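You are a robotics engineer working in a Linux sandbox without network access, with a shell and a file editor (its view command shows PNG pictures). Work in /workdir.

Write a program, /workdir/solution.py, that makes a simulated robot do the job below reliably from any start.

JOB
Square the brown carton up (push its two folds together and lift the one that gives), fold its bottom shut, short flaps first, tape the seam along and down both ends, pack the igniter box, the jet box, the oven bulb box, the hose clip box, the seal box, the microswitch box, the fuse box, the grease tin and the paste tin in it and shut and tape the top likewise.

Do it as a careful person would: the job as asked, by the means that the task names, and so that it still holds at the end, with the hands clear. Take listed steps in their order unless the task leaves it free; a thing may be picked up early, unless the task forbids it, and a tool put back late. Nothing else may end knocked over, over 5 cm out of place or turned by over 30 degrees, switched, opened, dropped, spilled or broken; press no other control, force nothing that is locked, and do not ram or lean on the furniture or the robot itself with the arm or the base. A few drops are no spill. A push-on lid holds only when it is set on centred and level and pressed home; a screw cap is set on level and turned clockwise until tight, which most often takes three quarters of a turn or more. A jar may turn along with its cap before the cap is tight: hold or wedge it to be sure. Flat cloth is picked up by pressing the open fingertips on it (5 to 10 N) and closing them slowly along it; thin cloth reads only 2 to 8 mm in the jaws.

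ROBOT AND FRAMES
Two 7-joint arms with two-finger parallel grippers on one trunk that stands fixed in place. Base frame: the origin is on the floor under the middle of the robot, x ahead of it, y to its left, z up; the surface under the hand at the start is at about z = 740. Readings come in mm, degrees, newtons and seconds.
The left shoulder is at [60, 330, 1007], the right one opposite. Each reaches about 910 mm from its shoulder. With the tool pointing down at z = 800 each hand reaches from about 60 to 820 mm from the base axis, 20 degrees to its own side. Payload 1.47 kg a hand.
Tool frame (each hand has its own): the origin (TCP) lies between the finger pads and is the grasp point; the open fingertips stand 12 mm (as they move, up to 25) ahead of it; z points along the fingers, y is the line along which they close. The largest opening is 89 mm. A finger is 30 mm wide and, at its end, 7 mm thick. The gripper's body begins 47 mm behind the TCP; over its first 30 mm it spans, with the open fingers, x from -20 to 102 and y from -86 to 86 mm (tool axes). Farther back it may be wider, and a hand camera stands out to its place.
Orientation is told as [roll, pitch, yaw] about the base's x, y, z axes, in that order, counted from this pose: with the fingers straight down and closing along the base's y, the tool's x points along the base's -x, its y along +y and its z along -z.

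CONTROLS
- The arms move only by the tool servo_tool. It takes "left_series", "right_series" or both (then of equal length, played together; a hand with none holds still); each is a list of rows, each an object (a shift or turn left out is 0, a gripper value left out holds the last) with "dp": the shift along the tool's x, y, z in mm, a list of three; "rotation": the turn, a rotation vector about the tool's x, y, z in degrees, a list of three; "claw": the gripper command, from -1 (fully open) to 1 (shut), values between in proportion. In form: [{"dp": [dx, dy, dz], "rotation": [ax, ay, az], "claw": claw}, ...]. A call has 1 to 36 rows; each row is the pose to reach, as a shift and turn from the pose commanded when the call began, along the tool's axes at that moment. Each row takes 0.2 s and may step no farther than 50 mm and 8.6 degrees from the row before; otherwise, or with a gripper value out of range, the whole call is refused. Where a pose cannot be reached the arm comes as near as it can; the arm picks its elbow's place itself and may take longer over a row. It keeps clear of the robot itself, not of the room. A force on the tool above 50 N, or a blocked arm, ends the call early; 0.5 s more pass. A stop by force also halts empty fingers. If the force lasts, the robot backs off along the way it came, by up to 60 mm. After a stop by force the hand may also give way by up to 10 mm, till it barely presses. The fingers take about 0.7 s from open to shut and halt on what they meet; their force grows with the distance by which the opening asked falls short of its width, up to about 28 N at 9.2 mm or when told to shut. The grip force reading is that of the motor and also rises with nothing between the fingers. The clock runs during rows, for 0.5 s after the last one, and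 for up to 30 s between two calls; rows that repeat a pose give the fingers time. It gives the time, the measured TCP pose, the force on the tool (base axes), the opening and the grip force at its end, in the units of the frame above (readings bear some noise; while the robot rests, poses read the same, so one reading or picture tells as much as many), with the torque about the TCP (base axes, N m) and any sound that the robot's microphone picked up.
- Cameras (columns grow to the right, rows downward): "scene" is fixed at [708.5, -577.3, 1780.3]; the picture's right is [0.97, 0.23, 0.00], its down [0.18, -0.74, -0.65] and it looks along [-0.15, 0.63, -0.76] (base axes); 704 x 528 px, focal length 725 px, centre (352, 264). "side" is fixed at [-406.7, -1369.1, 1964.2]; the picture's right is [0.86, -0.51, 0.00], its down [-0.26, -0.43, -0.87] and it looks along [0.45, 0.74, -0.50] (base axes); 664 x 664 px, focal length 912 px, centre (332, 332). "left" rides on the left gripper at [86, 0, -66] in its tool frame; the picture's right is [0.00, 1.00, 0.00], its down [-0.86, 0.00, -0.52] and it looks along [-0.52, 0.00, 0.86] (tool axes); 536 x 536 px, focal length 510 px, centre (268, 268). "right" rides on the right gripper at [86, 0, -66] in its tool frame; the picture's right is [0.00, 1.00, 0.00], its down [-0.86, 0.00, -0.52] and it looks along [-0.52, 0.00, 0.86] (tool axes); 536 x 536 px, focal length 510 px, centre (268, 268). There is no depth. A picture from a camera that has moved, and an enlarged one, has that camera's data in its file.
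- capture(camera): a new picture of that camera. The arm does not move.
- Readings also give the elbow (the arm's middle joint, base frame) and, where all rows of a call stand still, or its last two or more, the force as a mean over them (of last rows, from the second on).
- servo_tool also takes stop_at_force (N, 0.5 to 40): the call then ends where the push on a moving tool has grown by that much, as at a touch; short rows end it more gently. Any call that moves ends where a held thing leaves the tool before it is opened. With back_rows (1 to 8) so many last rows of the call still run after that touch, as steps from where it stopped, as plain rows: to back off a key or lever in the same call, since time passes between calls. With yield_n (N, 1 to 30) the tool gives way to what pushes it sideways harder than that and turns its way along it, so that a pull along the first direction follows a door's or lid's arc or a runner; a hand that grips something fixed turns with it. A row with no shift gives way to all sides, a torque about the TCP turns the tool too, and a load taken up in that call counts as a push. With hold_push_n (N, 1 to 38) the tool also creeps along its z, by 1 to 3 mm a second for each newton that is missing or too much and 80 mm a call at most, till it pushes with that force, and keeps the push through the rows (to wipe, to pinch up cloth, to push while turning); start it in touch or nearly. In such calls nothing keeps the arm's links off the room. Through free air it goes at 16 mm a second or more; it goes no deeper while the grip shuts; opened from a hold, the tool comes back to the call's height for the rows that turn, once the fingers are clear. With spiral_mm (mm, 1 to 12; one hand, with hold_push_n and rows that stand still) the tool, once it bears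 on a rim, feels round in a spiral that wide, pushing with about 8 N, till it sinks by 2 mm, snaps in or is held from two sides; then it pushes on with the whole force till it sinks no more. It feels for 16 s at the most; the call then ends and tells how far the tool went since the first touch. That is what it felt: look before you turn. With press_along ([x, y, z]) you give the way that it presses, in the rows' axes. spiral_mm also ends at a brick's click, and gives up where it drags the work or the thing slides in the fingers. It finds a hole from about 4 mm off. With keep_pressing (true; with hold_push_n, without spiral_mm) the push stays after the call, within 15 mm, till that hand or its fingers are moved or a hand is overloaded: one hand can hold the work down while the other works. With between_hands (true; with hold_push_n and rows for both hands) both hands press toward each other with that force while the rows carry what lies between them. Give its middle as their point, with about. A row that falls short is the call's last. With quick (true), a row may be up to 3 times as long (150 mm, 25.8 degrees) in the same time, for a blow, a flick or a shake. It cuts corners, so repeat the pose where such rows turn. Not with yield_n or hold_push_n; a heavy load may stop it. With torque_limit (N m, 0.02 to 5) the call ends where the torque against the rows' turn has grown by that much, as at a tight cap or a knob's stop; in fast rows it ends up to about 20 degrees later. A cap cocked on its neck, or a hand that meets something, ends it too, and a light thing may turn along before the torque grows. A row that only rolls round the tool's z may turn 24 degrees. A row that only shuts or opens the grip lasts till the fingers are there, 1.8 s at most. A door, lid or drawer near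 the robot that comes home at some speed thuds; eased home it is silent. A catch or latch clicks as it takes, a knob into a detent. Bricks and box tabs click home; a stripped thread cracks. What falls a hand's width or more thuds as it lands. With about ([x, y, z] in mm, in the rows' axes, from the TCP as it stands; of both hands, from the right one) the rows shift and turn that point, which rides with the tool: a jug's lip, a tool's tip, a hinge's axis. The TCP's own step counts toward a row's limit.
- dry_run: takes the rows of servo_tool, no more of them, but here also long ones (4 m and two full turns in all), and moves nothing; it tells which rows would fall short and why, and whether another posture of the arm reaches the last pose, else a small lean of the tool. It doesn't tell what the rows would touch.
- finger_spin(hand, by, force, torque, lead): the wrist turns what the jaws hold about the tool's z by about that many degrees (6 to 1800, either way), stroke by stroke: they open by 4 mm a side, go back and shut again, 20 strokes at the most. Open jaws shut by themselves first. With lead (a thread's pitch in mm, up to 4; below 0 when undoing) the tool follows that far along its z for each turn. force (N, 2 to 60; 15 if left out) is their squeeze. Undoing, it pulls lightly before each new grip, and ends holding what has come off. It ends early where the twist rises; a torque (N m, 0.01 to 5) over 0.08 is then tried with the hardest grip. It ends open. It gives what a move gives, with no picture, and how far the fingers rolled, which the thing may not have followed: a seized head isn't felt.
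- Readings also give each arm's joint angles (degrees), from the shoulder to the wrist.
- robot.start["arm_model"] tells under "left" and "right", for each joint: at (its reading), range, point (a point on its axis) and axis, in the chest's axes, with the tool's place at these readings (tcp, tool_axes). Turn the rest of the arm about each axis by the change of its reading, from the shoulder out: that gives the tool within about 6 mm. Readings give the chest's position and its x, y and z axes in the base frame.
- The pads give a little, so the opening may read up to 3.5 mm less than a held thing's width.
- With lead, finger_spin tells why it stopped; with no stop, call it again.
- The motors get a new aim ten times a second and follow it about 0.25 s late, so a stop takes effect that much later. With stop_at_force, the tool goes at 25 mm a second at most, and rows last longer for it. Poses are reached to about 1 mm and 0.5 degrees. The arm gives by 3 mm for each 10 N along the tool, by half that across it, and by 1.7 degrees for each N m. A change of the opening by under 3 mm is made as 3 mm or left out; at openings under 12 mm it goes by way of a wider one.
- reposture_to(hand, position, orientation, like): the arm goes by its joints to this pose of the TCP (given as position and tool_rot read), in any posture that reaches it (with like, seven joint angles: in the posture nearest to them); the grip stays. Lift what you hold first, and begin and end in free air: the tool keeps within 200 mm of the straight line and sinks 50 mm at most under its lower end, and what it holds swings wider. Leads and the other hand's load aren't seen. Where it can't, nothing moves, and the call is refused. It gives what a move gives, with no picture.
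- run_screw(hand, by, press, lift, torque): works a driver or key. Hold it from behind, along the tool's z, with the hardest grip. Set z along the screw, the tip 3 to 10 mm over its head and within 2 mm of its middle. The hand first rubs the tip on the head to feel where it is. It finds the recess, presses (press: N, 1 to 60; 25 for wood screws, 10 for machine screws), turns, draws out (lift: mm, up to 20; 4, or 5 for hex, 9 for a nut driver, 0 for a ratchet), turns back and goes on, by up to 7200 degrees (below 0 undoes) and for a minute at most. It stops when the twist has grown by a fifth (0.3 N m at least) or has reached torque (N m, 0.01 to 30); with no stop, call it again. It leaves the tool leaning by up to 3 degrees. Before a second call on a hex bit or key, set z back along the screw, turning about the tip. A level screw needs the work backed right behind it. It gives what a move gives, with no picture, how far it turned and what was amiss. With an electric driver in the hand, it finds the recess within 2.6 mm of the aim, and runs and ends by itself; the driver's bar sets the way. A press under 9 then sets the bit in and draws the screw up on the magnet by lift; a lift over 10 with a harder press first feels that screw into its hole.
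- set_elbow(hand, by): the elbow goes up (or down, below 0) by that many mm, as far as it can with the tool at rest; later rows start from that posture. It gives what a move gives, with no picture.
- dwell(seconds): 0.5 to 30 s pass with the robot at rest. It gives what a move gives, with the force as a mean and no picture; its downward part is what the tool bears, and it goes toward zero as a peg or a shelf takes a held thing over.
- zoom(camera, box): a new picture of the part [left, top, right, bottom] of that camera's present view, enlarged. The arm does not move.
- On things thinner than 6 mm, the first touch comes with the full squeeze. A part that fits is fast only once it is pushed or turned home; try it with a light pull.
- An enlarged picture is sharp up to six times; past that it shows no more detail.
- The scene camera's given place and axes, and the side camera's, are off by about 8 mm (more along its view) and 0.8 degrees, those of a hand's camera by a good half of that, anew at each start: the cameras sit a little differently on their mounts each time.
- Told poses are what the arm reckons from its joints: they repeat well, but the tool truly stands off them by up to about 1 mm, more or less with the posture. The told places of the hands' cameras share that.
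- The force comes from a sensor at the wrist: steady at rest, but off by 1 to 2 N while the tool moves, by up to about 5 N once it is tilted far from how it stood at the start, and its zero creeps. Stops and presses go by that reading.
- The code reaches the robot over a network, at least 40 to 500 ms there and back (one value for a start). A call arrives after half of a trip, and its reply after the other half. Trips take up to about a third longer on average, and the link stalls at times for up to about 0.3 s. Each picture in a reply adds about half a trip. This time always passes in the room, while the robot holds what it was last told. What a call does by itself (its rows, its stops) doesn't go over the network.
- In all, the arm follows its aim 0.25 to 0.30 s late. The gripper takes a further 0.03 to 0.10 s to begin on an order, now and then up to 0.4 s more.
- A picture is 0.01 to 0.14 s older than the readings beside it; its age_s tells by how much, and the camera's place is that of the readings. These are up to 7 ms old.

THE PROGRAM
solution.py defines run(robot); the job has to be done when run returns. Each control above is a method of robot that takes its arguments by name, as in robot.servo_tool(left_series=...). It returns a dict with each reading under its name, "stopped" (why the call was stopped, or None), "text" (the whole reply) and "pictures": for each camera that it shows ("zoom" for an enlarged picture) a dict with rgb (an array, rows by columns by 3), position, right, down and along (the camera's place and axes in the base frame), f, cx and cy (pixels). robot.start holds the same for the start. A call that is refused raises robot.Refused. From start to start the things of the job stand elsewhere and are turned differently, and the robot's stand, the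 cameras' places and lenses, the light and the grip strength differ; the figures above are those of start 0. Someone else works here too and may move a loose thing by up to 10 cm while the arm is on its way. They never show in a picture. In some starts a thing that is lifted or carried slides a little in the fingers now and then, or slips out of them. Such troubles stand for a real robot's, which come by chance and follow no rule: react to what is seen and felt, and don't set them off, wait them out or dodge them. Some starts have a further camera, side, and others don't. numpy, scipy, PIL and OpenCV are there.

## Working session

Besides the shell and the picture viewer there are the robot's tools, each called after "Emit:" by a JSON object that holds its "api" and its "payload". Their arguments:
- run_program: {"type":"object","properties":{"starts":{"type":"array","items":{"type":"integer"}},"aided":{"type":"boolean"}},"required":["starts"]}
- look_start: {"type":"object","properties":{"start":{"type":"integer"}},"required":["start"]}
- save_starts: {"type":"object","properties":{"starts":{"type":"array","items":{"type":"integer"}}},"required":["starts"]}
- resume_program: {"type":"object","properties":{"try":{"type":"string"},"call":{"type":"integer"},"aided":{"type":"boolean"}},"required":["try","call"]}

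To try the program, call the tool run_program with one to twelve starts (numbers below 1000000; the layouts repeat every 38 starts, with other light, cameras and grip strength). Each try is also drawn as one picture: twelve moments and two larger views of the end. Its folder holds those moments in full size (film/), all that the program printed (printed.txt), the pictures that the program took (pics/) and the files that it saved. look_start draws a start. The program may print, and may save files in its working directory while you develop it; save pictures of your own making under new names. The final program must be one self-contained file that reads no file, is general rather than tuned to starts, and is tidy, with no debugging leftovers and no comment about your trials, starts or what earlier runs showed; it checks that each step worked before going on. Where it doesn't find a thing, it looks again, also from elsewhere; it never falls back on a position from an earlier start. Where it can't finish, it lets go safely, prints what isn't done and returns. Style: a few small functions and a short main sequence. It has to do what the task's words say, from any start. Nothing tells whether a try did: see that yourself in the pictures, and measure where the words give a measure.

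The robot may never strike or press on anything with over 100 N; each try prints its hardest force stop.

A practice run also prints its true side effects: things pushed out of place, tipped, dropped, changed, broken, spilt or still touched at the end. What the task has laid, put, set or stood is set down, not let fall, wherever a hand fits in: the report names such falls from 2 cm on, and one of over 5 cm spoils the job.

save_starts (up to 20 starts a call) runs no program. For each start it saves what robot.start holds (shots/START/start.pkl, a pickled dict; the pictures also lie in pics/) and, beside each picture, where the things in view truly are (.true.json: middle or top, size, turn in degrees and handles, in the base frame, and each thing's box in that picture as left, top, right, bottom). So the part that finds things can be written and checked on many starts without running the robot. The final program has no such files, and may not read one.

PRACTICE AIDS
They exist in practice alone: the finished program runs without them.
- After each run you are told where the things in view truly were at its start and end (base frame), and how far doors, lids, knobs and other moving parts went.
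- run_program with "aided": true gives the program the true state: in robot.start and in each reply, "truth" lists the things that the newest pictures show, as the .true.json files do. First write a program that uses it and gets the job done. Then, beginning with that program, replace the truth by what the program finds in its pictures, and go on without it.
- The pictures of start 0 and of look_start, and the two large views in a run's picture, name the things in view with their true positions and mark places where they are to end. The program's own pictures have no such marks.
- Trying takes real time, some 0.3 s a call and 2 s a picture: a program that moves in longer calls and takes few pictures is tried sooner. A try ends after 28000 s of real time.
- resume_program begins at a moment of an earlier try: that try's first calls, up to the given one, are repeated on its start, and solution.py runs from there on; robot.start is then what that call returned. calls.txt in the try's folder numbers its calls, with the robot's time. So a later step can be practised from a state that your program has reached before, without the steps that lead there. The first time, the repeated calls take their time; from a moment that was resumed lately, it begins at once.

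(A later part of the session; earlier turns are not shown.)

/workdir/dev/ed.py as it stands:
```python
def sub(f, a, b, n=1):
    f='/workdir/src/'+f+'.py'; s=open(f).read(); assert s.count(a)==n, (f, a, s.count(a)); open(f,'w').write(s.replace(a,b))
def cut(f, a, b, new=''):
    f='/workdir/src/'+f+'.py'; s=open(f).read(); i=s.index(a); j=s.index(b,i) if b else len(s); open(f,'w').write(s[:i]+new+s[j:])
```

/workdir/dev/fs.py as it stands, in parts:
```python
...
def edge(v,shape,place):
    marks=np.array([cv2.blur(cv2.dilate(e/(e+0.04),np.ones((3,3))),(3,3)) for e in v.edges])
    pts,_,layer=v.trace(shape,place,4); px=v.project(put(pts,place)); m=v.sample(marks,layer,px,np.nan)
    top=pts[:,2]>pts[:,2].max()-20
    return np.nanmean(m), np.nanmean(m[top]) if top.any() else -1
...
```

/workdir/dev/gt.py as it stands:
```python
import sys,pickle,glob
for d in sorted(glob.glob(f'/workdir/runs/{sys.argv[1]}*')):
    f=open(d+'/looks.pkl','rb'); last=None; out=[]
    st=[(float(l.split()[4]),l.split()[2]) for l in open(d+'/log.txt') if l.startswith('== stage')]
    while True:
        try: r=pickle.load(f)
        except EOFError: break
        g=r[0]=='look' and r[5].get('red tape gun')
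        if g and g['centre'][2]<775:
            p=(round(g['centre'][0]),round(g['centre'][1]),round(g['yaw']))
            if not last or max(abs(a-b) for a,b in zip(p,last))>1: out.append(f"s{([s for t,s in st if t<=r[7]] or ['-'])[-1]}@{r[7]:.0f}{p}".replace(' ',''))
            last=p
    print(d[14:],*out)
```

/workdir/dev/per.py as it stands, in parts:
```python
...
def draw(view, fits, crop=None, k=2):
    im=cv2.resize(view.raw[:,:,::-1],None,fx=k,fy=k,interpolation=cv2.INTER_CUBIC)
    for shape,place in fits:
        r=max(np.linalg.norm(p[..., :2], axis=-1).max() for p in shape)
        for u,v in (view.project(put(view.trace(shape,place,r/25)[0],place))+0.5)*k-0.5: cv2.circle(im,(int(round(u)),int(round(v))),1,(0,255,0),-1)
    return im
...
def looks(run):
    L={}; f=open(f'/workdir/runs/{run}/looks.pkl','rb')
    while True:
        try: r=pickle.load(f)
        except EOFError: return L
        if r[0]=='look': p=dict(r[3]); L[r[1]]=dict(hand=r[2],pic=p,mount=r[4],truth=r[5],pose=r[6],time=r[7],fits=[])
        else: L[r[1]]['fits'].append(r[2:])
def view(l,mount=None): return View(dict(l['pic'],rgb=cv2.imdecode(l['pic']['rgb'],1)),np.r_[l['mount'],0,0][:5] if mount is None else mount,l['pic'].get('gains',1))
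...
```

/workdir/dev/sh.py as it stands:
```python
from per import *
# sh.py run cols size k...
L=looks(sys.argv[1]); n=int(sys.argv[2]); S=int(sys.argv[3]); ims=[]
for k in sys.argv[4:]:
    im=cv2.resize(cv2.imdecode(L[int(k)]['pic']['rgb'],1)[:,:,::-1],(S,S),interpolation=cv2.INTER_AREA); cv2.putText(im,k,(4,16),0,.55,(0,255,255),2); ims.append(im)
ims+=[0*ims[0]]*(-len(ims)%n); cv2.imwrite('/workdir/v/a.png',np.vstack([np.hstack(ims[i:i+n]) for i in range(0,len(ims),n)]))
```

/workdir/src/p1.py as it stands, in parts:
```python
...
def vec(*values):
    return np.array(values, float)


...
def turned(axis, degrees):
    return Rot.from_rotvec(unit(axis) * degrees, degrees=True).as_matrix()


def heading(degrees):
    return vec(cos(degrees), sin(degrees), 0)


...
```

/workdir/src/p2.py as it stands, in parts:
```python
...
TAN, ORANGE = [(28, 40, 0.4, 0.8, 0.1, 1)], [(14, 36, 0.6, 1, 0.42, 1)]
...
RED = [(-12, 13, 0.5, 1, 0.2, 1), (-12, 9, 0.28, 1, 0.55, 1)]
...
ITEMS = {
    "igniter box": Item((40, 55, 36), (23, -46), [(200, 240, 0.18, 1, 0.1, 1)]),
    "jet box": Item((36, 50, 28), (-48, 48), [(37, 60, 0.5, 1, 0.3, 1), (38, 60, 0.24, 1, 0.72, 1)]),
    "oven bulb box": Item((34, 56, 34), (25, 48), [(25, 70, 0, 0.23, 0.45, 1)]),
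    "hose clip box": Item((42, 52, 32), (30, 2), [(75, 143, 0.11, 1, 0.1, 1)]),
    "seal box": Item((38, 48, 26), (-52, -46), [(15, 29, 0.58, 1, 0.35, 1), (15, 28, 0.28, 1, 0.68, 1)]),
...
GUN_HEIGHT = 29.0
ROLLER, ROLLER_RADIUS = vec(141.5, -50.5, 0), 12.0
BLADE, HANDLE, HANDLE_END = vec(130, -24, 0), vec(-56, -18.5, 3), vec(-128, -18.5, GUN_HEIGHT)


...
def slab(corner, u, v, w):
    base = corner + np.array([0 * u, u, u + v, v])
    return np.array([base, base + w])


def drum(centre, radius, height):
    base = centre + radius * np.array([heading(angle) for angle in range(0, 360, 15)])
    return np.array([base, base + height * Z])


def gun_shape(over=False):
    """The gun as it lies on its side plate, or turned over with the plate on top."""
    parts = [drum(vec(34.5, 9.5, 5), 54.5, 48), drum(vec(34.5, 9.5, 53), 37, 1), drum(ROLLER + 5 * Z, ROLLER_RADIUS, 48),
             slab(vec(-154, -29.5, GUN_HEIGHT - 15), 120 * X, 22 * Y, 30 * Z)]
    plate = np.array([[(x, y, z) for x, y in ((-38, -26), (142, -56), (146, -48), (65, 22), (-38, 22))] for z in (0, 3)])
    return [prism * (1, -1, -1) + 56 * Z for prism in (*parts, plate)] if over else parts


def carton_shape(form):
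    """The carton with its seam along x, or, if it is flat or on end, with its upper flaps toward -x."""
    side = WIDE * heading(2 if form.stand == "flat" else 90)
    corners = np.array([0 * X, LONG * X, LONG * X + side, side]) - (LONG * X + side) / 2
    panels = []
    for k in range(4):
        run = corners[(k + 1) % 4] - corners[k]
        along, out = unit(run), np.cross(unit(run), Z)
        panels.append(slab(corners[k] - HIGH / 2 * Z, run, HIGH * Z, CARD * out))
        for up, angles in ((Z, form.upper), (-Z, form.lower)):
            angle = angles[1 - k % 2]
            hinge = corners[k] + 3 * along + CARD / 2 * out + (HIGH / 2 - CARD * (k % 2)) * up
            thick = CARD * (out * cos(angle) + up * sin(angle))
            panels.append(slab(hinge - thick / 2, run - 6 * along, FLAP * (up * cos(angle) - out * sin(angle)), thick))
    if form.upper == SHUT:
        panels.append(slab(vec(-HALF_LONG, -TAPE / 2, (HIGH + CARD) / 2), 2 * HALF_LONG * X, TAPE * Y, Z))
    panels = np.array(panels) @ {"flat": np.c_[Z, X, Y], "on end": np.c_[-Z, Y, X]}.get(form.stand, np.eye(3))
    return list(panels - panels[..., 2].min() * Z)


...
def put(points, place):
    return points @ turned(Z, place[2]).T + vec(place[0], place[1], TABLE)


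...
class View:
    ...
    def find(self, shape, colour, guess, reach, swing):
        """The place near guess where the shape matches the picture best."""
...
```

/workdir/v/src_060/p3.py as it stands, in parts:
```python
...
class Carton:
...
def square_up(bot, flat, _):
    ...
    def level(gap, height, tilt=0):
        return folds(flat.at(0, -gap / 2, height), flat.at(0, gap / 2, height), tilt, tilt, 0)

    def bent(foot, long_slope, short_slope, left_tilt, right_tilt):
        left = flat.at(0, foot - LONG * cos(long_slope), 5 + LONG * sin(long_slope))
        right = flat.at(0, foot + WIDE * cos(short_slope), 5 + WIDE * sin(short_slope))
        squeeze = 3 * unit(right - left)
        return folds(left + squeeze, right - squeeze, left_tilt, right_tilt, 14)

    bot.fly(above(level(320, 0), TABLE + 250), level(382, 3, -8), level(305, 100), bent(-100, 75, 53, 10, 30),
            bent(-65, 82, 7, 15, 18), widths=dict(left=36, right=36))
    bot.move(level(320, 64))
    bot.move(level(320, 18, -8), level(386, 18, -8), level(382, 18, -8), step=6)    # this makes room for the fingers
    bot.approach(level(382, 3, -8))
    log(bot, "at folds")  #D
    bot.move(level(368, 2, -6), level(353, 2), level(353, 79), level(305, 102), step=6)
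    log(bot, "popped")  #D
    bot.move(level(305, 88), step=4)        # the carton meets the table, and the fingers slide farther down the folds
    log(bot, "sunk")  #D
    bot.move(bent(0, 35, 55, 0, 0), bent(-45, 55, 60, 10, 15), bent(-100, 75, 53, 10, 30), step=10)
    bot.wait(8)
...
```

```bash
cd /workdir; for s in 6 8 13 27; do echo == $s; sed -n '/== stage 2/,$p' runs/060_start$s/log.txt | grep -vE "strain|SOUND" | sed -E 's/(front|back)_b=[0-9]+ ?//g; s/\([0-9, -]+\)//; s/the commanded pose.*//' | cut -c1-130 | awk '/tape gun/ && !/TROUBLE/ {n++; if (n>6) next} {if ($0 !~ /tape gun/) n=0; print}' | head -48; done
```

```text
== 6
== stage 2 at 259.9
   see 12 tape gun  1.11 err 4.0 -2.0 -0.1
   see 13 tape gun  1.03 err 4.5 -0.9 -0.1
#286 gun 22.0 27.8 F 0,-0,0 | -1,0,0  
#291 held F 0,-0,0 | -0,-0,-4 
#294 DROP 0 [ 587. -303.  990.] F 0,-0,0 | -0,-0,-0 
   see 15 tape gun ('over',) 0.76 err 4.3 -0.9 2.0
   see 16 tape gun ('over',) 0.91 [ 549. -323.   66.]
   see 17 tape gun ('over',) 0.74 err 1.8 2.2 1.7
   see 18 tape gun ('over',) 0.86 [ 531. -324.   62.]
#392 gun 22.0 27.9 F 0,-0,-0 | -0,0,0 
#394   hang [ 455. -429.  819.] 22.0 [530.0, -323.0, 788.0] yaw 62.0 tilt 171 F 0,-0,0 | -0,-0,-4 
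#401   hang [ 610. -367. 1061.] 22.0 [657.0, -313.0, 930.0] yaw 63.0 tilt 117 F 0,-0,0 | -1,0,-4 
#409   hang [ 610. -366. 1059.] 22.0 [547.0, -347.0, 926.0] yaw 178.0 tilt 115 F 0,-0,0 | -0,-0,-5 
#412   hang [ 737. -310. 1034.] 22.0 [785.0, -293.0, 894.0] yaw -3.0 tilt 70 F 0,-0,-0 | -0,-0,-5 
#415   hang [ 670. -306. 1018.] 22.0 [733.0, -293.0, 883.0] yaw -4.0 tilt 63 F 0,-0,0 | -1,0,2 
#417   hang [ 610. -306.  980.] 22.0 [704.0, -294.0, 865.0] yaw -3.0 tilt 46 F 0,-0,-0 | -1,0,2 
#419   hang [ 563. -303.  925.] 22.0 [677.0, -291.0, 836.0] yaw -3.0 tilt 29 F 0,-0,-0 | 0,-1,-0 
#421   hang [ 530. -301.  862.] 22.0 [654.0, -289.0, 802.0] yaw -2.0 tilt 14 F 0,-0,-0 | -1,0,0 
#424   hang [ 517. -301.  798.] 22.0 [642.0, -287.0, 770.0] yaw -2.0 tilt 1 F 0,-0,-0 | -3,-1,9 
   see 19 tape gun  1.12 err 3.1 -1.8 0.1
   see 20 tape gun  1.11 err 3.2 -1.8 0.1
   see 21 tape gun  1.03 err 4.4 -0.9 -0.0
#488 gun 22.0 27.4 F 0,0,-0 | -0,-1,-0  
#494 held F 0,0,0 | -0,-1,-4 
#500 DROP 0.35 [ 647. -329. 1024.] F 0,-0,0 | -0,-0,-0 
   see 23 tape gun ('over',) 0.61 err 63.8 53.9 16.6
   see 24 tape gun  0.67 err -82.9 33.6 42.5
   see 25 tape gun ('over',) 0.73 [ 771. -422. -154.]
   see 26 tape gun ('over',) 0.69 [ 779. -436. -171.]
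#599 TROUBLE the tape gun was not found F 0,0,-0 | -0,-0,-0 
   see 27 tape gun ('over',) 0.61 err 64.3 52.3 16.0
   see 28 tape gun  0.68 err -81.4 34.6 42.6
#706 TROUBLE the tape gun was not found F 0,0,-0 | -0,-0,-0 
#814 TROUBLE the tape gun was not found F 0,0,0 | -1,-0,-0 
#918 TROUBLE the tape gun was not found F 0,0,-0 | -0,0,-0 
#932 TROUBLE FINAL the tape gun could not be laid back F 1,0,-0 | -0,0,-0 
== 8
== stage 2 at 261.1
   see 12 tape gun  1.12 err 0.7 1.2 -0.3
   see 13 tape gun  1.03 err 2.3 1.4 -0.1
#290 gun 22.1 27.7 F 1,0,0 | -0,1,2  
#295 held F 0,0,0 | 1,-0,-3 
#299 DROP 0 [ 641. -240.  989.] F 0,0,0 | 1,0,2 
   see 15 tape gun  1.12 err 0.8 1.6 -0.3
   see 16 tape gun  1.13 err 0.9 1.6 -0.3
#360 gun 22.1 28.2 F 0,-0,0 | 0,0,-0 
#361   hang [ 589. -308.  819.] 22.1 [698.0, -238.0, 795.0] yaw 26.0 tilt 11 F 0,0,0 | 0,-0,-3 
#367   hang [ 686. -288. 1060.] 22.1 [693.0, -268.0, 924.0] yaw -147.0 tilt 98 F 1,0,0 | -0,0,-4 
#369   hang [ 686. -289. 1060.] 22.1 [695.0, -268.0, 925.0] yaw -153.0 tilt 98 F 1,0,0 | -0,0,-4 
#372   hang [ 780. -186. 1034.] 22.1 [817.0, -156.0, 917.0] yaw -27.0 tilt 88 F 0,0,0 | 0,0,-2 
#375   hang [ 718. -210. 1014.] 22.1 [752.0, -181.0, 896.0] yaw -72.0 tilt 90 F 0,0,0 | 1,0,-2 
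#378 STOP F 0,0,0 | 1,0,2 ERR-r[-55, -22, -38]/0  stopped in row 6 (right hand): the held thing left the tool; 
#378 TROUBLE stopped in row 6 (right hand): the held thing left the tool; 
   see 17 tape gun ('over',) 0.85 err 1.0 -0.9 2.8
   see 18 tape gun ('over',) 0.92 err 1.8 -0.1 2.6
#441 gun 22.1 28.1 F 0,-0,0 | 0,0,0 back_wall=93 left_wall=87 
#443   hang [ 581. -124.  818.] 22.1 [705.0, -148.0, 789.0] yaw -3.0 tilt 171 F -0,-0,0 | -0,-0,-4 back_wall=93 
#449   hang [ 685. -289. 1060.] 22.1 [759.0, -309.0, 938.0] yaw -2.0 tilt 121 F 0,-0,1 | -0,-0,-4 
#460   hang [ 686. -289. 1059.] 22.1 [615.0, -300.0, 934.0] yaw -157.0 tilt 118 F -0,0,0 | -0,-0,-4 
#463   hang [ 779. -186. 1033.] 22.1 [811.0, -156.0, 897.0] yaw 20.0 tilt 73 F 0,-0,0 | 1,-0,-2 left_wall=87 
#466   hang [ 716. -209. 1020.] 22.1 [761.0, -177.0, 886.0] yaw 19.0 tilt 67 F -0,-0,0 | 0,0,7 left_wall=87 back_wall=93 ERR-r[-1,
#468   hang [ 661. -233.  981.] 22.1 [739.0, -188.0, 867.0] yaw 19.0 tilt 48 F 0,-0,0 | -1,-1,7 back_wall=93 left_wall=87 
#470   hang [ 616. -250.  924.] 22.1 [714.0, -195.0, 838.0] yaw 21.0 tilt 30 F 0,0,0 | 1,0,0 back_wall=93 
#473   hang [ 586. -261.  862.] 22.1 [693.0, -204.0, 803.0] yaw 21.0 tilt 14 F 0,-0,0 | 1,0,1 back_wall=93 
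#475   hang [ 575. -267.  797.] 22.1 [682.0, -206.0, 770.0] yaw 22.0 tilt 1 F -0,-0,1 | -1,-1,9 back_wall=93 
   see 19 tape gun  1.13 err 0.6 0.5 -0.4
   see 20 tape gun  1.13 err 0.5 0.5 -0.4
   see 21 tape gun  1.03 err 2.2 0.9 -0.2
#542 gun 22.1 28.4 F 0,0,1 | -0,0,2 back_wall=93 
#548 held F 0,0,1 | 0,0,-2 back_wall=93 
#555 DROP 0.35 [ 688. -187. 1048.] F 0,-0,0 | 1,0,2  
   see 23 tape gun  1.04 err 1.1 0.6 -1.1
   see 24 tape gun  1.10 err 1.2 0.4 -0.9
#614 gun 22.1 28.1 F 0,0,0 | -0,-0,-0  
#615   hang [ 508. -290.  819.] 22.1 [632.0, -257.0, 795.0] yaw 7.0 tilt 11 F 0,0,0 | -1,-0,-4  
#622   hang [ 686. -289. 1060.] 22.1 [704.0, -270.0, 925.0] yaw -167.0 tilt 96 F 0,0,0 | -0,0,-4  
#623   hang [ 686. -289. 1060.] 22.1 [698.0, -267.0, 925.0] yaw -149.0 tilt 96 F 0,0,0 | -1,-0,-4  
#625 STOP F 0,0,0 | -0,0,0  ERR-r[25, 27, -7]/12  stopped in row 4 (right hand): the held thing left the tool; 
#625 TROUBLE stopped in row 4 (right hand): the held thing left the tool; 
   see 25 tape gun ('over',) 1.00 err -1.1 -1.2 3.0
   see 26 tape gun ('over',) 0.90 err 0.8 -1.3 1.5
#684 gun 22.1 27.9 F -0,-0,0 | 0,1,3  
#686   hang [692.  51. 819.] 22.1 [754.0, -60.0, 785.0] yaw -54.0 tilt 166 F 0,0,0 | -0,-0,-4  
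#694   hang [ 686. -288. 1060.] 22.1 [712.0, -356.0, 933.0] yaw -55.0 tilt 118 F 0,0,0 | -1,-0,-4  
#700   hang [ 688. -288. 1060.] 22.1 [619.0, -299.0, 933.0] yaw -157.0 tilt 116 F 0,0,0 | -1,-0,-4  
== 13
== stage 2 at 319.9
   see 13 tape gun  1.01 err 1.2 1.5 0.3
   see 14 tape gun  0.99 err 2.1 0.3 0.4
#350 gun 21.9 24.7 F -0,0,0 | -1,1,0  stops so far: 1, the hardest at 50 N
#356 held F -0,0,0 | 0,0,-4  stops so far: 1, the hardest at 50 N
#360 DROP 0 [ 477. -339.  990.] F -0,0,0 | -0,0,0  stops so far: 1, the hardest at 50 N
   see 16 tape gun  0.54 err 210.4 40.1 -46.9
   see 17 tape gun ('over',) 0.72 [ 442. -465.   64.]
   see 18 tape gun  0.79 [ 646. -464. -163.]
   see 19 tape gun ('over',) 0.71 [ 682. -459.  178.]
#467 TROUBLE the tape gun was not found F 0,0,0 | 0,0,0  stops so far: 1, the hardest at 50 N
   see 20 tape gun  0.56 err 202.2 25.4 -45.2
   see 21 tape gun  0.67 [ 631. -448. -161.]
#582 TROUBLE the tape gun was not found F 0,0,-0 | -0,0,-0  stops so far: 1, the hardest at 50 N
#695 TROUBLE the tape gun was not found F 0,0,0 | 0,-1,0  stops so far: 1, the hardest at 50 N
#810 TROUBLE the tape gun was not found F 0,0,-0 | 0,-0,0  stops so far: 1, the hardest at 50 N
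#825 TROUBLE FINAL the tape gun could not be laid back F 0,0,-0 | 0,-0,0  stops so far: 1, the hardest at 50 N
== 27
== stage 2 at 282.3
   see 13 tape gun  1.09 err 3.0 1.2 -1.1
   see 14 tape gun  1.02 err 3.3 1.1 -0.8
#308 gun 22.1 25.1 F -0,-0,0 | -1,1,0 
#312 held F -0,-0,-0 | -1,0,-4 
#315 DROP 0 [ 476. -103.  990.] F -0,-0,-0 | -1,0,0 
   see 16 tape gun ('over',) 0.79 err 1.3 0.5 0.9
   see 17 tape gun ('over',) 0.84 [ 482. -215.   28.]
   see 18 tape gun ('over',) 0.87 err 3.9 0.6 1.5
#407 gun 22.1 24.9 F -0,-0,0 | -1,0,0 
#409   hang [ 363. -259.  819.] 22.1 [482.0, -214.0, 789.0] yaw 29.0 tilt 171 F -0,-0,0 | -1,0,-3 
#415   hang [ 486. -160. 1060.] 22.1 [551.0, -144.0, 930.0] yaw 30.0 tilt 115 F -1,-0,0 | -1,1,-4 
#423   hang [ 486. -160. 1060.] 22.1 [429.0, -133.0, 928.0] yaw 171.0 tilt 113 F -0,-0,0 | -2,0,-4 
#426   hang [ 620. -122. 1034.] 22.1 [669.0, -114.0, 897.0] yaw -11.0 tilt 69 F -1,-0,0 | -1,1,-4 
#428   hang [ 553. -109. 1016.] 22.1 [615.0, -104.0, 884.0] yaw -12.0 tilt 63 F -1,-0,0 | -2,1,4 
#430   hang [495. -99. 979.] 22.1 [587.0, -100.0, 866.0] yaw -11.0 tilt 47 F -1,0,0 | -3,1,4 
#432   hang [448. -91. 924.] 22.1 [559.0, -95.0, 836.0] yaw -11.0 tilt 29 F -1,-0,0 | -0,0,0 
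#434   hang [416. -85. 863.] 22.1 [537.0, -91.0, 802.0] yaw -11.0 tilt 14 F -0,-0,0 | -2,1,1 
#436   hang [403. -82. 797.] 22.1 [526.0, -87.0, 770.0] yaw -11.0 tilt 2 F -0,-0,0 | -2,-1,9  
   see 19 tape gun  1.08 err 1.9 1.6 -0.8
   see 20 tape gun  1.09 err 1.9 1.5 -0.8
   see 21 tape gun  1.02 err 2.5 1.3 -0.9
#498 gun 22.1 24.8 F -0,-0,0 | -1,1,0 
#502 held F -0,0,0 | -1,0,-4 
#507 DROP 0.35 [ 517.  -87. 1004.] F -0,0,0 | -1,0,0 
   see 23 tape gun  1.02 err 2.5 0.8 -0.3
   see 24 tape gun  1.03 err 2.5 0.5 -0.3
#560 gun 21.6 25.3 F -0,-0,0 | -0,1,0  
#562   hang [388. -49. 819.] 22.1 [505.0, -101.0, 796.0] yaw -31.0 tilt 11 F -0,-0,0 | -1,0,-3  
#567 STOP F -0,-0,0 | -1,0,1 ERR-r[93, -105, 230]/0  stopped in row 23 (right hand): the held thing left the tool; 
#567 TROUBLE stopped in row 23 (right hand): the held thing left the tool; 
   see 25 tape gun  0.93 [ 374.  -33. -123.]
   see 26 tape gun  1.05 err 0.0 -1.2 -0.7
#617 TROUBLE something was in the hand's way F -1,-0,0 | -2,-1,6   stopped in row 3 (right hand): the force on the tool changed by
   see 27 tape gun  0.92 [ 374.  -32. -123.]
   see 28 tape gun  1.06 err -0.1 -1.2 -0.7
#669 TROUBLE something was in the hand's way F 0,-0,0 | -2,-0,6   stopped in row 3 (right hand): the force on the tool changed by 
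   see 29 tape gun  0.93 [ 373.  -32. -121.]
   see 30 tape gun  1.05 err 0.0 -1.9 -1.5
#722 TROUBLE something was in the hand's way F 0,-0,0 | -2,-0,7   stopped in row 3 (right hand): the force on the tool changed by 
#726 TROUBLE FINAL the tape gun could not be laid back F 0,-0,0 | -1,1,0 
```

```bash
cd /workdir/dev; python3 gt.py 060 | cut -c1-200; grep -E "TROUBLE|STOP" ../runs/060_start13/log.txt | head -1 | cut -c200-700; grep TROUBLE ../runs/060_start27/log.txt | head -1 | cut -c100-600; python3 - <<'E'
from per import *
for run in ('060_start13','060_start27','057_start13','057_start27'):
    L=looks(run); pl=[f[3] for l in list(L.values())[:5] for f in l['fits'] if f[0]=='carton'][-1 if '060' in run else 1]
    t=[f[4] for l in L.values() for f in l['fits'] if f[0]=='carton'][0]
    seen={}
    for n in range(1,7):
        for k,v in L[n]['truth'].items():
            if k!='n' and 'now' not in v and L[n]['time']<55: seen[k]=v
    print(run,pl,t,'rel c err',(pl-t)[:2]@heading(t[2]+90)[:2])
    if '060' in run:
      for k,v in seen.items():
        d=(vec(*v['centre'])-put(0*Z,t))@turned(Z,t[2])
        if abs(d[1])<340 and abs(d[0])<120 and 'carton' not in k: print('   ',k,d,round(v['yaw']-t[2]))
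E
```

```text
060_start13 s-@17(535,-266,-6) s0@79(531,-319,1) s2@374(444,-462,62)
060_start27 s-@14(527,-87,-10) s0@71(530,-93,-9) s2@288(531,-96,-9) s2@325(481,-215,27) s2@447(523,-90,-11) s2@515(504,-100,-31) s2@607(373,-31,-121)
060_start6 s-@17(639,-286,-2) s2@305(556,-325,65) s2@372(532,-322,62) s2@436(639,-287,-2) s2@488(639,-289,-1)
060_start8 s-@14(684,-204,22) s2@311(696,-238,26) s2@390(710,-159,-3) s2@423(707,-148,-5) s2@488(678,-207,22) s2@566(632,-255,8) s2@634(743,-73,-56) s2@667(749,-64,-57)
he force on the tool passed its limit at 50 N (the readings are from after the stop); the commanded pose is now the measured one
42, -85, 0) stopped in row 4 (right hand): the force on the tool changed by as much as was asked; the commanded pose now lies on the row's line, as far along as the tool got
060_start13 [536.3 -22.4 197.9] [535.9 -20.7 197. ] rel c err 1.6990735128153585Traceback (most recent call last):
  File "<stdin>", line 12, in <module>
KeyError: 'centre'
```

```bash
cd /workdir/dev; python3 - <<'E'
from per import *
for run in ('060_start13','060_start27','057_start13','057_start27'):
    L=looks(run); pl=[f[3] for l in list(L.values())[:5] for f in l['fits'] if f[0]=='carton'][-1 if '060' in run else 1]
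    t=[f[4] for l in L.values() for f in l['fits'] if f[0]=='carton'][0]
    seen={}
    for n in range(1,7):
        for k,v in L[n]['truth'].items():
            if k!='n' and 'centre' in v and L[n]['time']<55: seen[k]=v
    print(run,pl,t,'rel c err',(pl-t)[:2]@heading(t[2]+90)[:2])
    if '060' in run:
      for k,v in seen.items():
        d=(vec(*v['centre'])-put(0*Z,t))@turned(Z,t[2])
        if abs(d[1])<340 and abs(d[0])<120 and (k in ITEMS or 'gun' in k): print('   ',k,d,round(v['yaw']-t[2]))
E
```

```text
060_start13 [536.3 -22.4 197.9] [535.9 -20.7 197. ] rel c err 1.6990735128153585
    seal box [ -71.4 -329.2   13. ] -208
    fuse box [ -75.  -251.8   12. ] -276
    red tape gun [ 72.6 234.3  29. ] -203
060_start27 [474.9 153.1 184.5] [475.5 153.3 185. ] rel c err 0.1769969406200666
    igniter box [ -73.  -266.4   18. ] -46
    oven bulb box [  15.9 -260.1   17. ] -256
    red tape gun [-30.3 243.9  29. ] -195
057_start13 [537.2 -23.9 197.9] [535.9 -20.7 197. ] rel c err 3.4314914056893686
057_start27 [474.6 153.7 184.8] [475.5 153.3 185. ] rel c err -0.48582131672824247
```

```bash
cd /workdir/dev; python3 - <<'E'
from ed import *
s=open('/workdir/src/p3.py').read()
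s=s.replace('level(320, 0)','level(290, 0)').replace('level(320, 64)','level(290, 64)').replace('level(320, 18, -8)','level(290, 18, -8)'); open('/workdir/src/p3.py','w').write(s)
E
python3 sh.py 060_start6 4 330 23 24 25 26; cp ../v/a.png ../v/b.png; python3 sh.py 060_start13 4 330 16 17 18 19; python3 -c "
import cv2,numpy as np; cv2.imwrite('../v/a.png',np.vstack([cv2.imread('../v/b.png'),cv2.imread('../v/a.png')]))"
```

```text
(no output)
```

View /workdir/v/a.png

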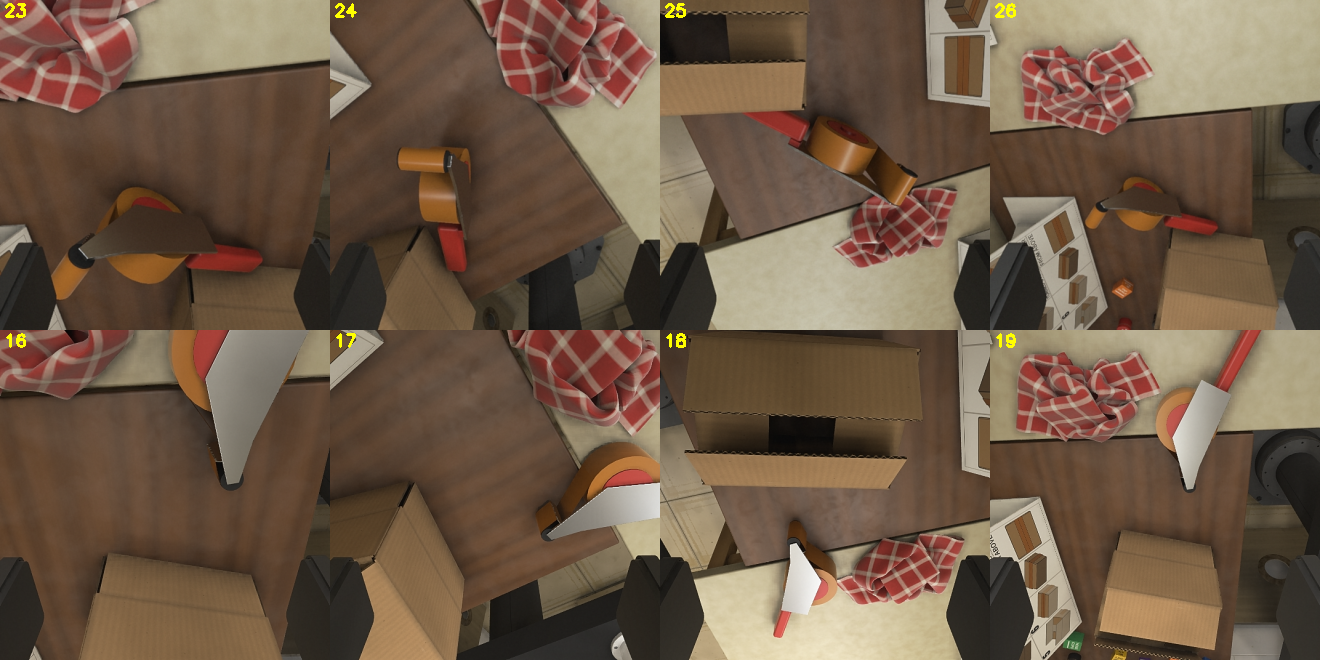

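```bash
cd /workdir/dev && python3 - <<'E'
from ed import *
cut('p2','def gun_shape(','def carton_shape(','''def gun_shape(rest=0):
    """The gun in one of its GUN_RESTS. Its side plate hardly shows while it lies on it."""
    plate = np.array([[(x, y, z) for x, y in ((-38, -26), (142, -56), (146, -48), (65, 22), (-38, 22))] for z in (0, 3)])
    parts = [drum(vec(34.5, 9.5, 5), 54.5, 48), drum(vec(34.5, 9.5, 53), 37, 1), drum(ROLLER + 5 * Z, ROLLER_RADIUS, 48),
             slab(vec(-154, -29.5, GUN_HEIGHT - 15), 120 * X, 22 * Y, 30 * Z), plate]
    parts = [prism @ GUN_RESTS[rest].T for prism in parts]
    return [prism - min(prism[..., 2].min() for prism in parts) * Z for prism in parts[:5 if rest else 4]]


''')
sub('p2','vec(-128, -18.5, GUN_HEIGHT)\n','''vec(-112, -18.5, 27)
# It may rest on its side plate, turned over, or on either edge.
GUN_RESTS = np.eye(3), turned(X, 180), turned(Y, -22) @ turned(X, -90), turned(Y, -6) @ turned(X, 90)
''')
E
cat > t1.py <<'E'
from per import *
from multiprocessing import Pool
J=[('060_start6',n,g) for n,g in ((15,(556,-325,65)),(16,(556,-325,65)),(17,(532,-322,62)),(18,(532,-322,62)),(23,(700,-230,-30)),(25,(700,-230,-30)),(26,(700,-230,-30)))]+[('060_start13',n,(444,-462,62)) for n in (18,19)]+[('060_start27',16,(481,-215,27)),('060_start27',17,(481,-215,27)),('060_start8',17,(710,-159,-3)),('060_start8',25,(743,-73,-56)),('046_start8',14,(859,-297,188)),('060_start8',23,(632,-255,8))]
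def job(j):
    run,n,g=j; v=view(looks(run)[n]); out=f'{run[4:]} {n}'
    for col in (RED+ORANGE,ORANGE):
        out+=' |'+''.join(' %.2f'%v.find(gun_shape(r),col,vec(*g),40,25).score for r in range(4))
        out+=' towel %.2f'%max(v.find(gun_shape(r),col,vec(760 if '13' not in run else 660,-440,0),70,180).score for r in (0,1))
    return out
for o in Pool(2).imap(job,J): print(o,flush=True)
E
OMP_NUM_THREADS=1 timeout 570 python3 t1.py
```

```text
start6 15 | 0.50 0.76 0.45 0.53 towel 0.51 | 0.42 0.64 0.41 0.49 towel 0.40
start6 16 | 0.55 0.92 0.60 0.55 towel 0.61 | 0.48 0.79 0.52 0.49 towel 0.47
start6 17 | 0.47 0.71 0.47 0.62 towel 0.46 | 0.41 0.65 0.38 0.54 towel 0.40
start6 18 | 0.53 0.91 0.58 0.57 towel 0.54 | 0.48 0.79 0.52 0.50 towel 0.41
start6 23 | 0.44 0.52 0.47 0.41 towel 0.53 | 0.45 0.52 0.46 0.39 towel 0.38
start6 25 | 0.59 0.58 0.71 0.57 towel 0.73 | 0.53 0.60 0.51 0.60 towel 0.56
start6 26 | 0.57 0.63 0.78 0.44 towel 0.70 | 0.58 0.61 0.59 0.42 towel 0.49
start13 18 | 0.45 0.74 0.62 0.61 towel 0.78 | 0.40 0.73 0.61 0.62 towel 0.52
start13 19 | 0.50 0.76 0.42 0.54 towel 0.71 | 0.42 0.69 0.40 0.39 towel 0.58
start27 16 | 0.55 0.79 0.54 0.56 towel 0.40 | 0.43 0.69 0.49 0.48 towel 0.33
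start27 17 | 0.59 0.83 0.53 0.44 towel 0.49 | 0.43 0.76 0.47 0.39 towel 0.37
start8 17 | 0.52 0.87 0.58 0.58 towel 0.48 | 0.51 0.76 0.48 0.54 towel 0.39
start8 25 | 0.51 1.00 0.58 0.53 towel 0.49 | 0.50 0.93 0.55 0.50 towel 0.40
start8 14 | 0.54 0.99 0.68 0.51 towel 0.68 | 0.45 0.94 0.67 0.45 towel 0.55
start8 23 | 1.05 0.58 0.57 0.61 towel 0.51 | 0.77 0.45 0.46 0.54 towel 0.46
```

```bash
cd /workdir/dev && cat > t1.py <<'E'
from per import *
ims=[]
for run,n,g,r in [('060_start6',15,(556,-325,65),1),('060_start6',17,(532,-322,62),1),('060_start13',19,(444,-462,62),1),('060_start6',23,None,2),('060_start6',24,None,2),('060_start6',25,None,2)]:
    L=looks(run); v=view(L[n]); t=[l['truth']['red tape gun'] for k,l in L.items() if abs(k-n)<2 and 'red tape gun' in l['truth']][-1]
    m=v.find(gun_shape(r),RED+ORANGE,vec(*t['centre'][:2],t['yaw']) if g is None else vec(*g),50,20); print(n,m,t['centre'],t['yaw'],t.get('tilt'),t.get('handles'))
    ims.append(cv2.resize(draw(v,[(gun_shape(r),m.place)]),(450,450),interpolation=cv2.INTER_AREA))
cv2.imwrite('../v/a.png',np.vstack([np.hstack(ims[:3]),np.hstack(ims[3:])])[:,:,::-1])
E
OMP_NUM_THREADS=1 timeout 570 python3 t1.py
```

```text
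15 Match(score=np.float32(0.7621015), place=array([ 559.8, -325.2,   66.9])) [556.0, -325.0, 767.0] 65.0 176 [[501.0, -402.0, 761.0]]
17 Match(score=np.float32(0.71471125), place=array([ 534.3, -317.4,   63.6])) [532.0, -322.0, 767.0] 62.0 176 [[473.0, -396.0, 761.0]]
19 Match(score=np.float32(0.7614278), place=array([ 445.6, -459.5,   63.2])) [444.0, -462.0, 767.0] 62.0 176 [[385.0, -536.0, 761.0]]
23 Match(score=np.float32(0.76399374), place=array([ 627.6, -234.1,  -39.3])) [644.0, -207.0, 789.0] -39.0 90 [[572.0, -148.0, 772.0]]
24 Match(score=np.float32(0.93104374), place=array([ 631.1, -231.6,  -39. ])) [644.0, -207.0, 789.0] -39.0 90 [[572.0, -148.0, 772.0]]
25 Match(score=np.float32(0.92733306), place=array([ 625.8, -225.8,  -38. ])) [644.0, -207.0, 789.0] -39.0 90 [[572.0, -148.0, 772.0]]
```

View /workdir/v/a.png

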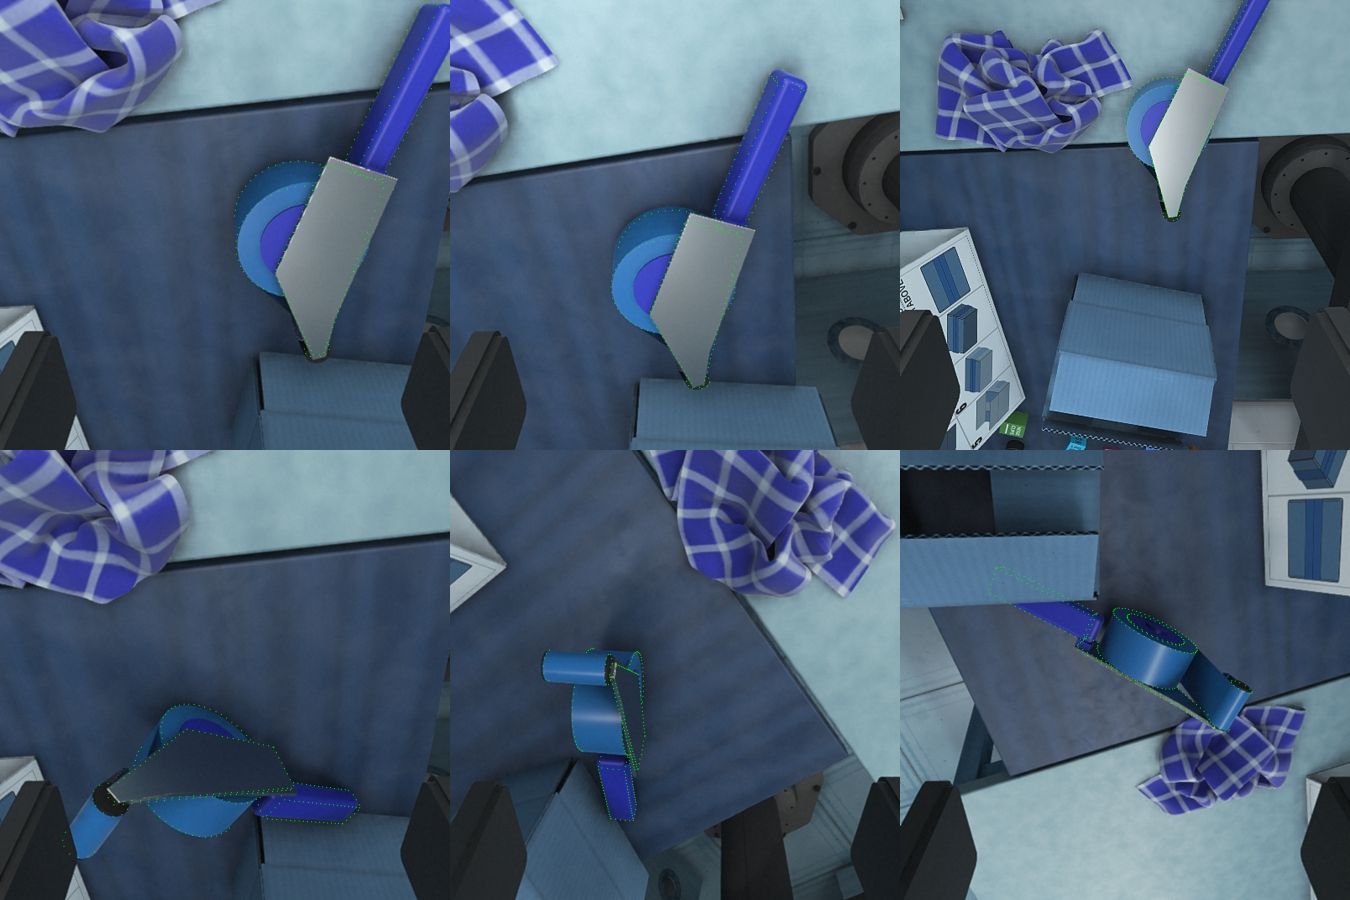

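```bash
cd /workdir/dev && python3 - <<'E'
from ed import *
sub('p2','((-38, -26), (142, -56), (146, -48), (65, 22), (-38, 22))','((-37, -28), (146, -47), (66, 23), (-37, 23))')
sub('p2','np.eye(3), turned(X, 180),','np.eye(3), turned(Y, -4) @ turned(X, 180),')
E
cat > t1.py <<'E'
from per import *
from multiprocessing import Pool
J=[('060_start6',n,g) for n,g in ((15,(556,-325,65)),(16,(556,-325,65)),(17,(532,-322,62)),(18,(532,-322,62)),(23,(628,-230,-39)),(25,(628,-230,-39)),(26,(628,-230,-39)))]+[('060_start13',n,(444,-462,62)) for n in (18,19)]+[('060_start27',16,(481,-215,27)),('060_start27',17,(481,-215,27)),('060_start8',17,(710,-159,-3)),('060_start8',25,(743,-73,-56)),('046_start8',14,(859,-297,188))]
def job(j):
    run,n,g=j; v=view(looks(run)[n]); out=f'{run[4:]} {n}'
    for col in (RED+ORANGE,ORANGE):
        M=[v.find(gun_shape(r),col,vec(*g),30,15) for r in (1,2)]
        out+=' |'+''.join(' %.2f'%m.score for m in M)
    return out+' '+str(max(M,key=lambda m:m.score).place-g)
for o in Pool(2).imap(job,J): print(o,flush=True)
E
OMP_NUM_THREADS=1 timeout 570 python3 t1.py
```

```text
start6 15 | 0.81 0.45 | 0.69 0.41 [ 1.4 -2.8  0.2]
start6 16 | 0.92 0.58 | 0.78 0.50 [-9.3  0.9 -1.2]
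start6 17 | 0.77 0.42 | 0.71 0.40 [-2.4 -2.4  1.3]
start6 18 | 0.87 0.57 | 0.75 0.48 [-3.2  0.2 -1.5]
start6 23 | 0.38 0.71 | 0.33 0.69 [ 0.7 -3.9  0. ]
start6 25 | 0.60 0.94 | 0.62 0.82 [-2.3  4.2  0.8]
start6 26 | 0.65 0.88 | 0.63 0.87 [ 2.4 -5.5  0.1]
start13 18 | 0.65 0.60 | 0.64 0.61 [ 2.4 -5.1  0.5]
start13 19 | 0.75 0.43 | 0.68 0.40 [-1.2  0.1 -0.1]
start27 16 | 0.72 0.41 | 0.61 0.37 [ 0.2  0.5 -0.2]
start27 17 | 0.75 0.50 | 0.69 0.49 [ 0.4  0.8 -0. ]
start8 17 | 0.89 0.33 | 0.76 0.34 [0.4 2.2 0.4]
start8 25 | 0.99 0.51 | 0.93 0.45 [ 0.1 -0.8  0.6]
start8 14 | 0.98 0.50 | 0.95 0.43 [-0.8 -0.6  0. ]
```

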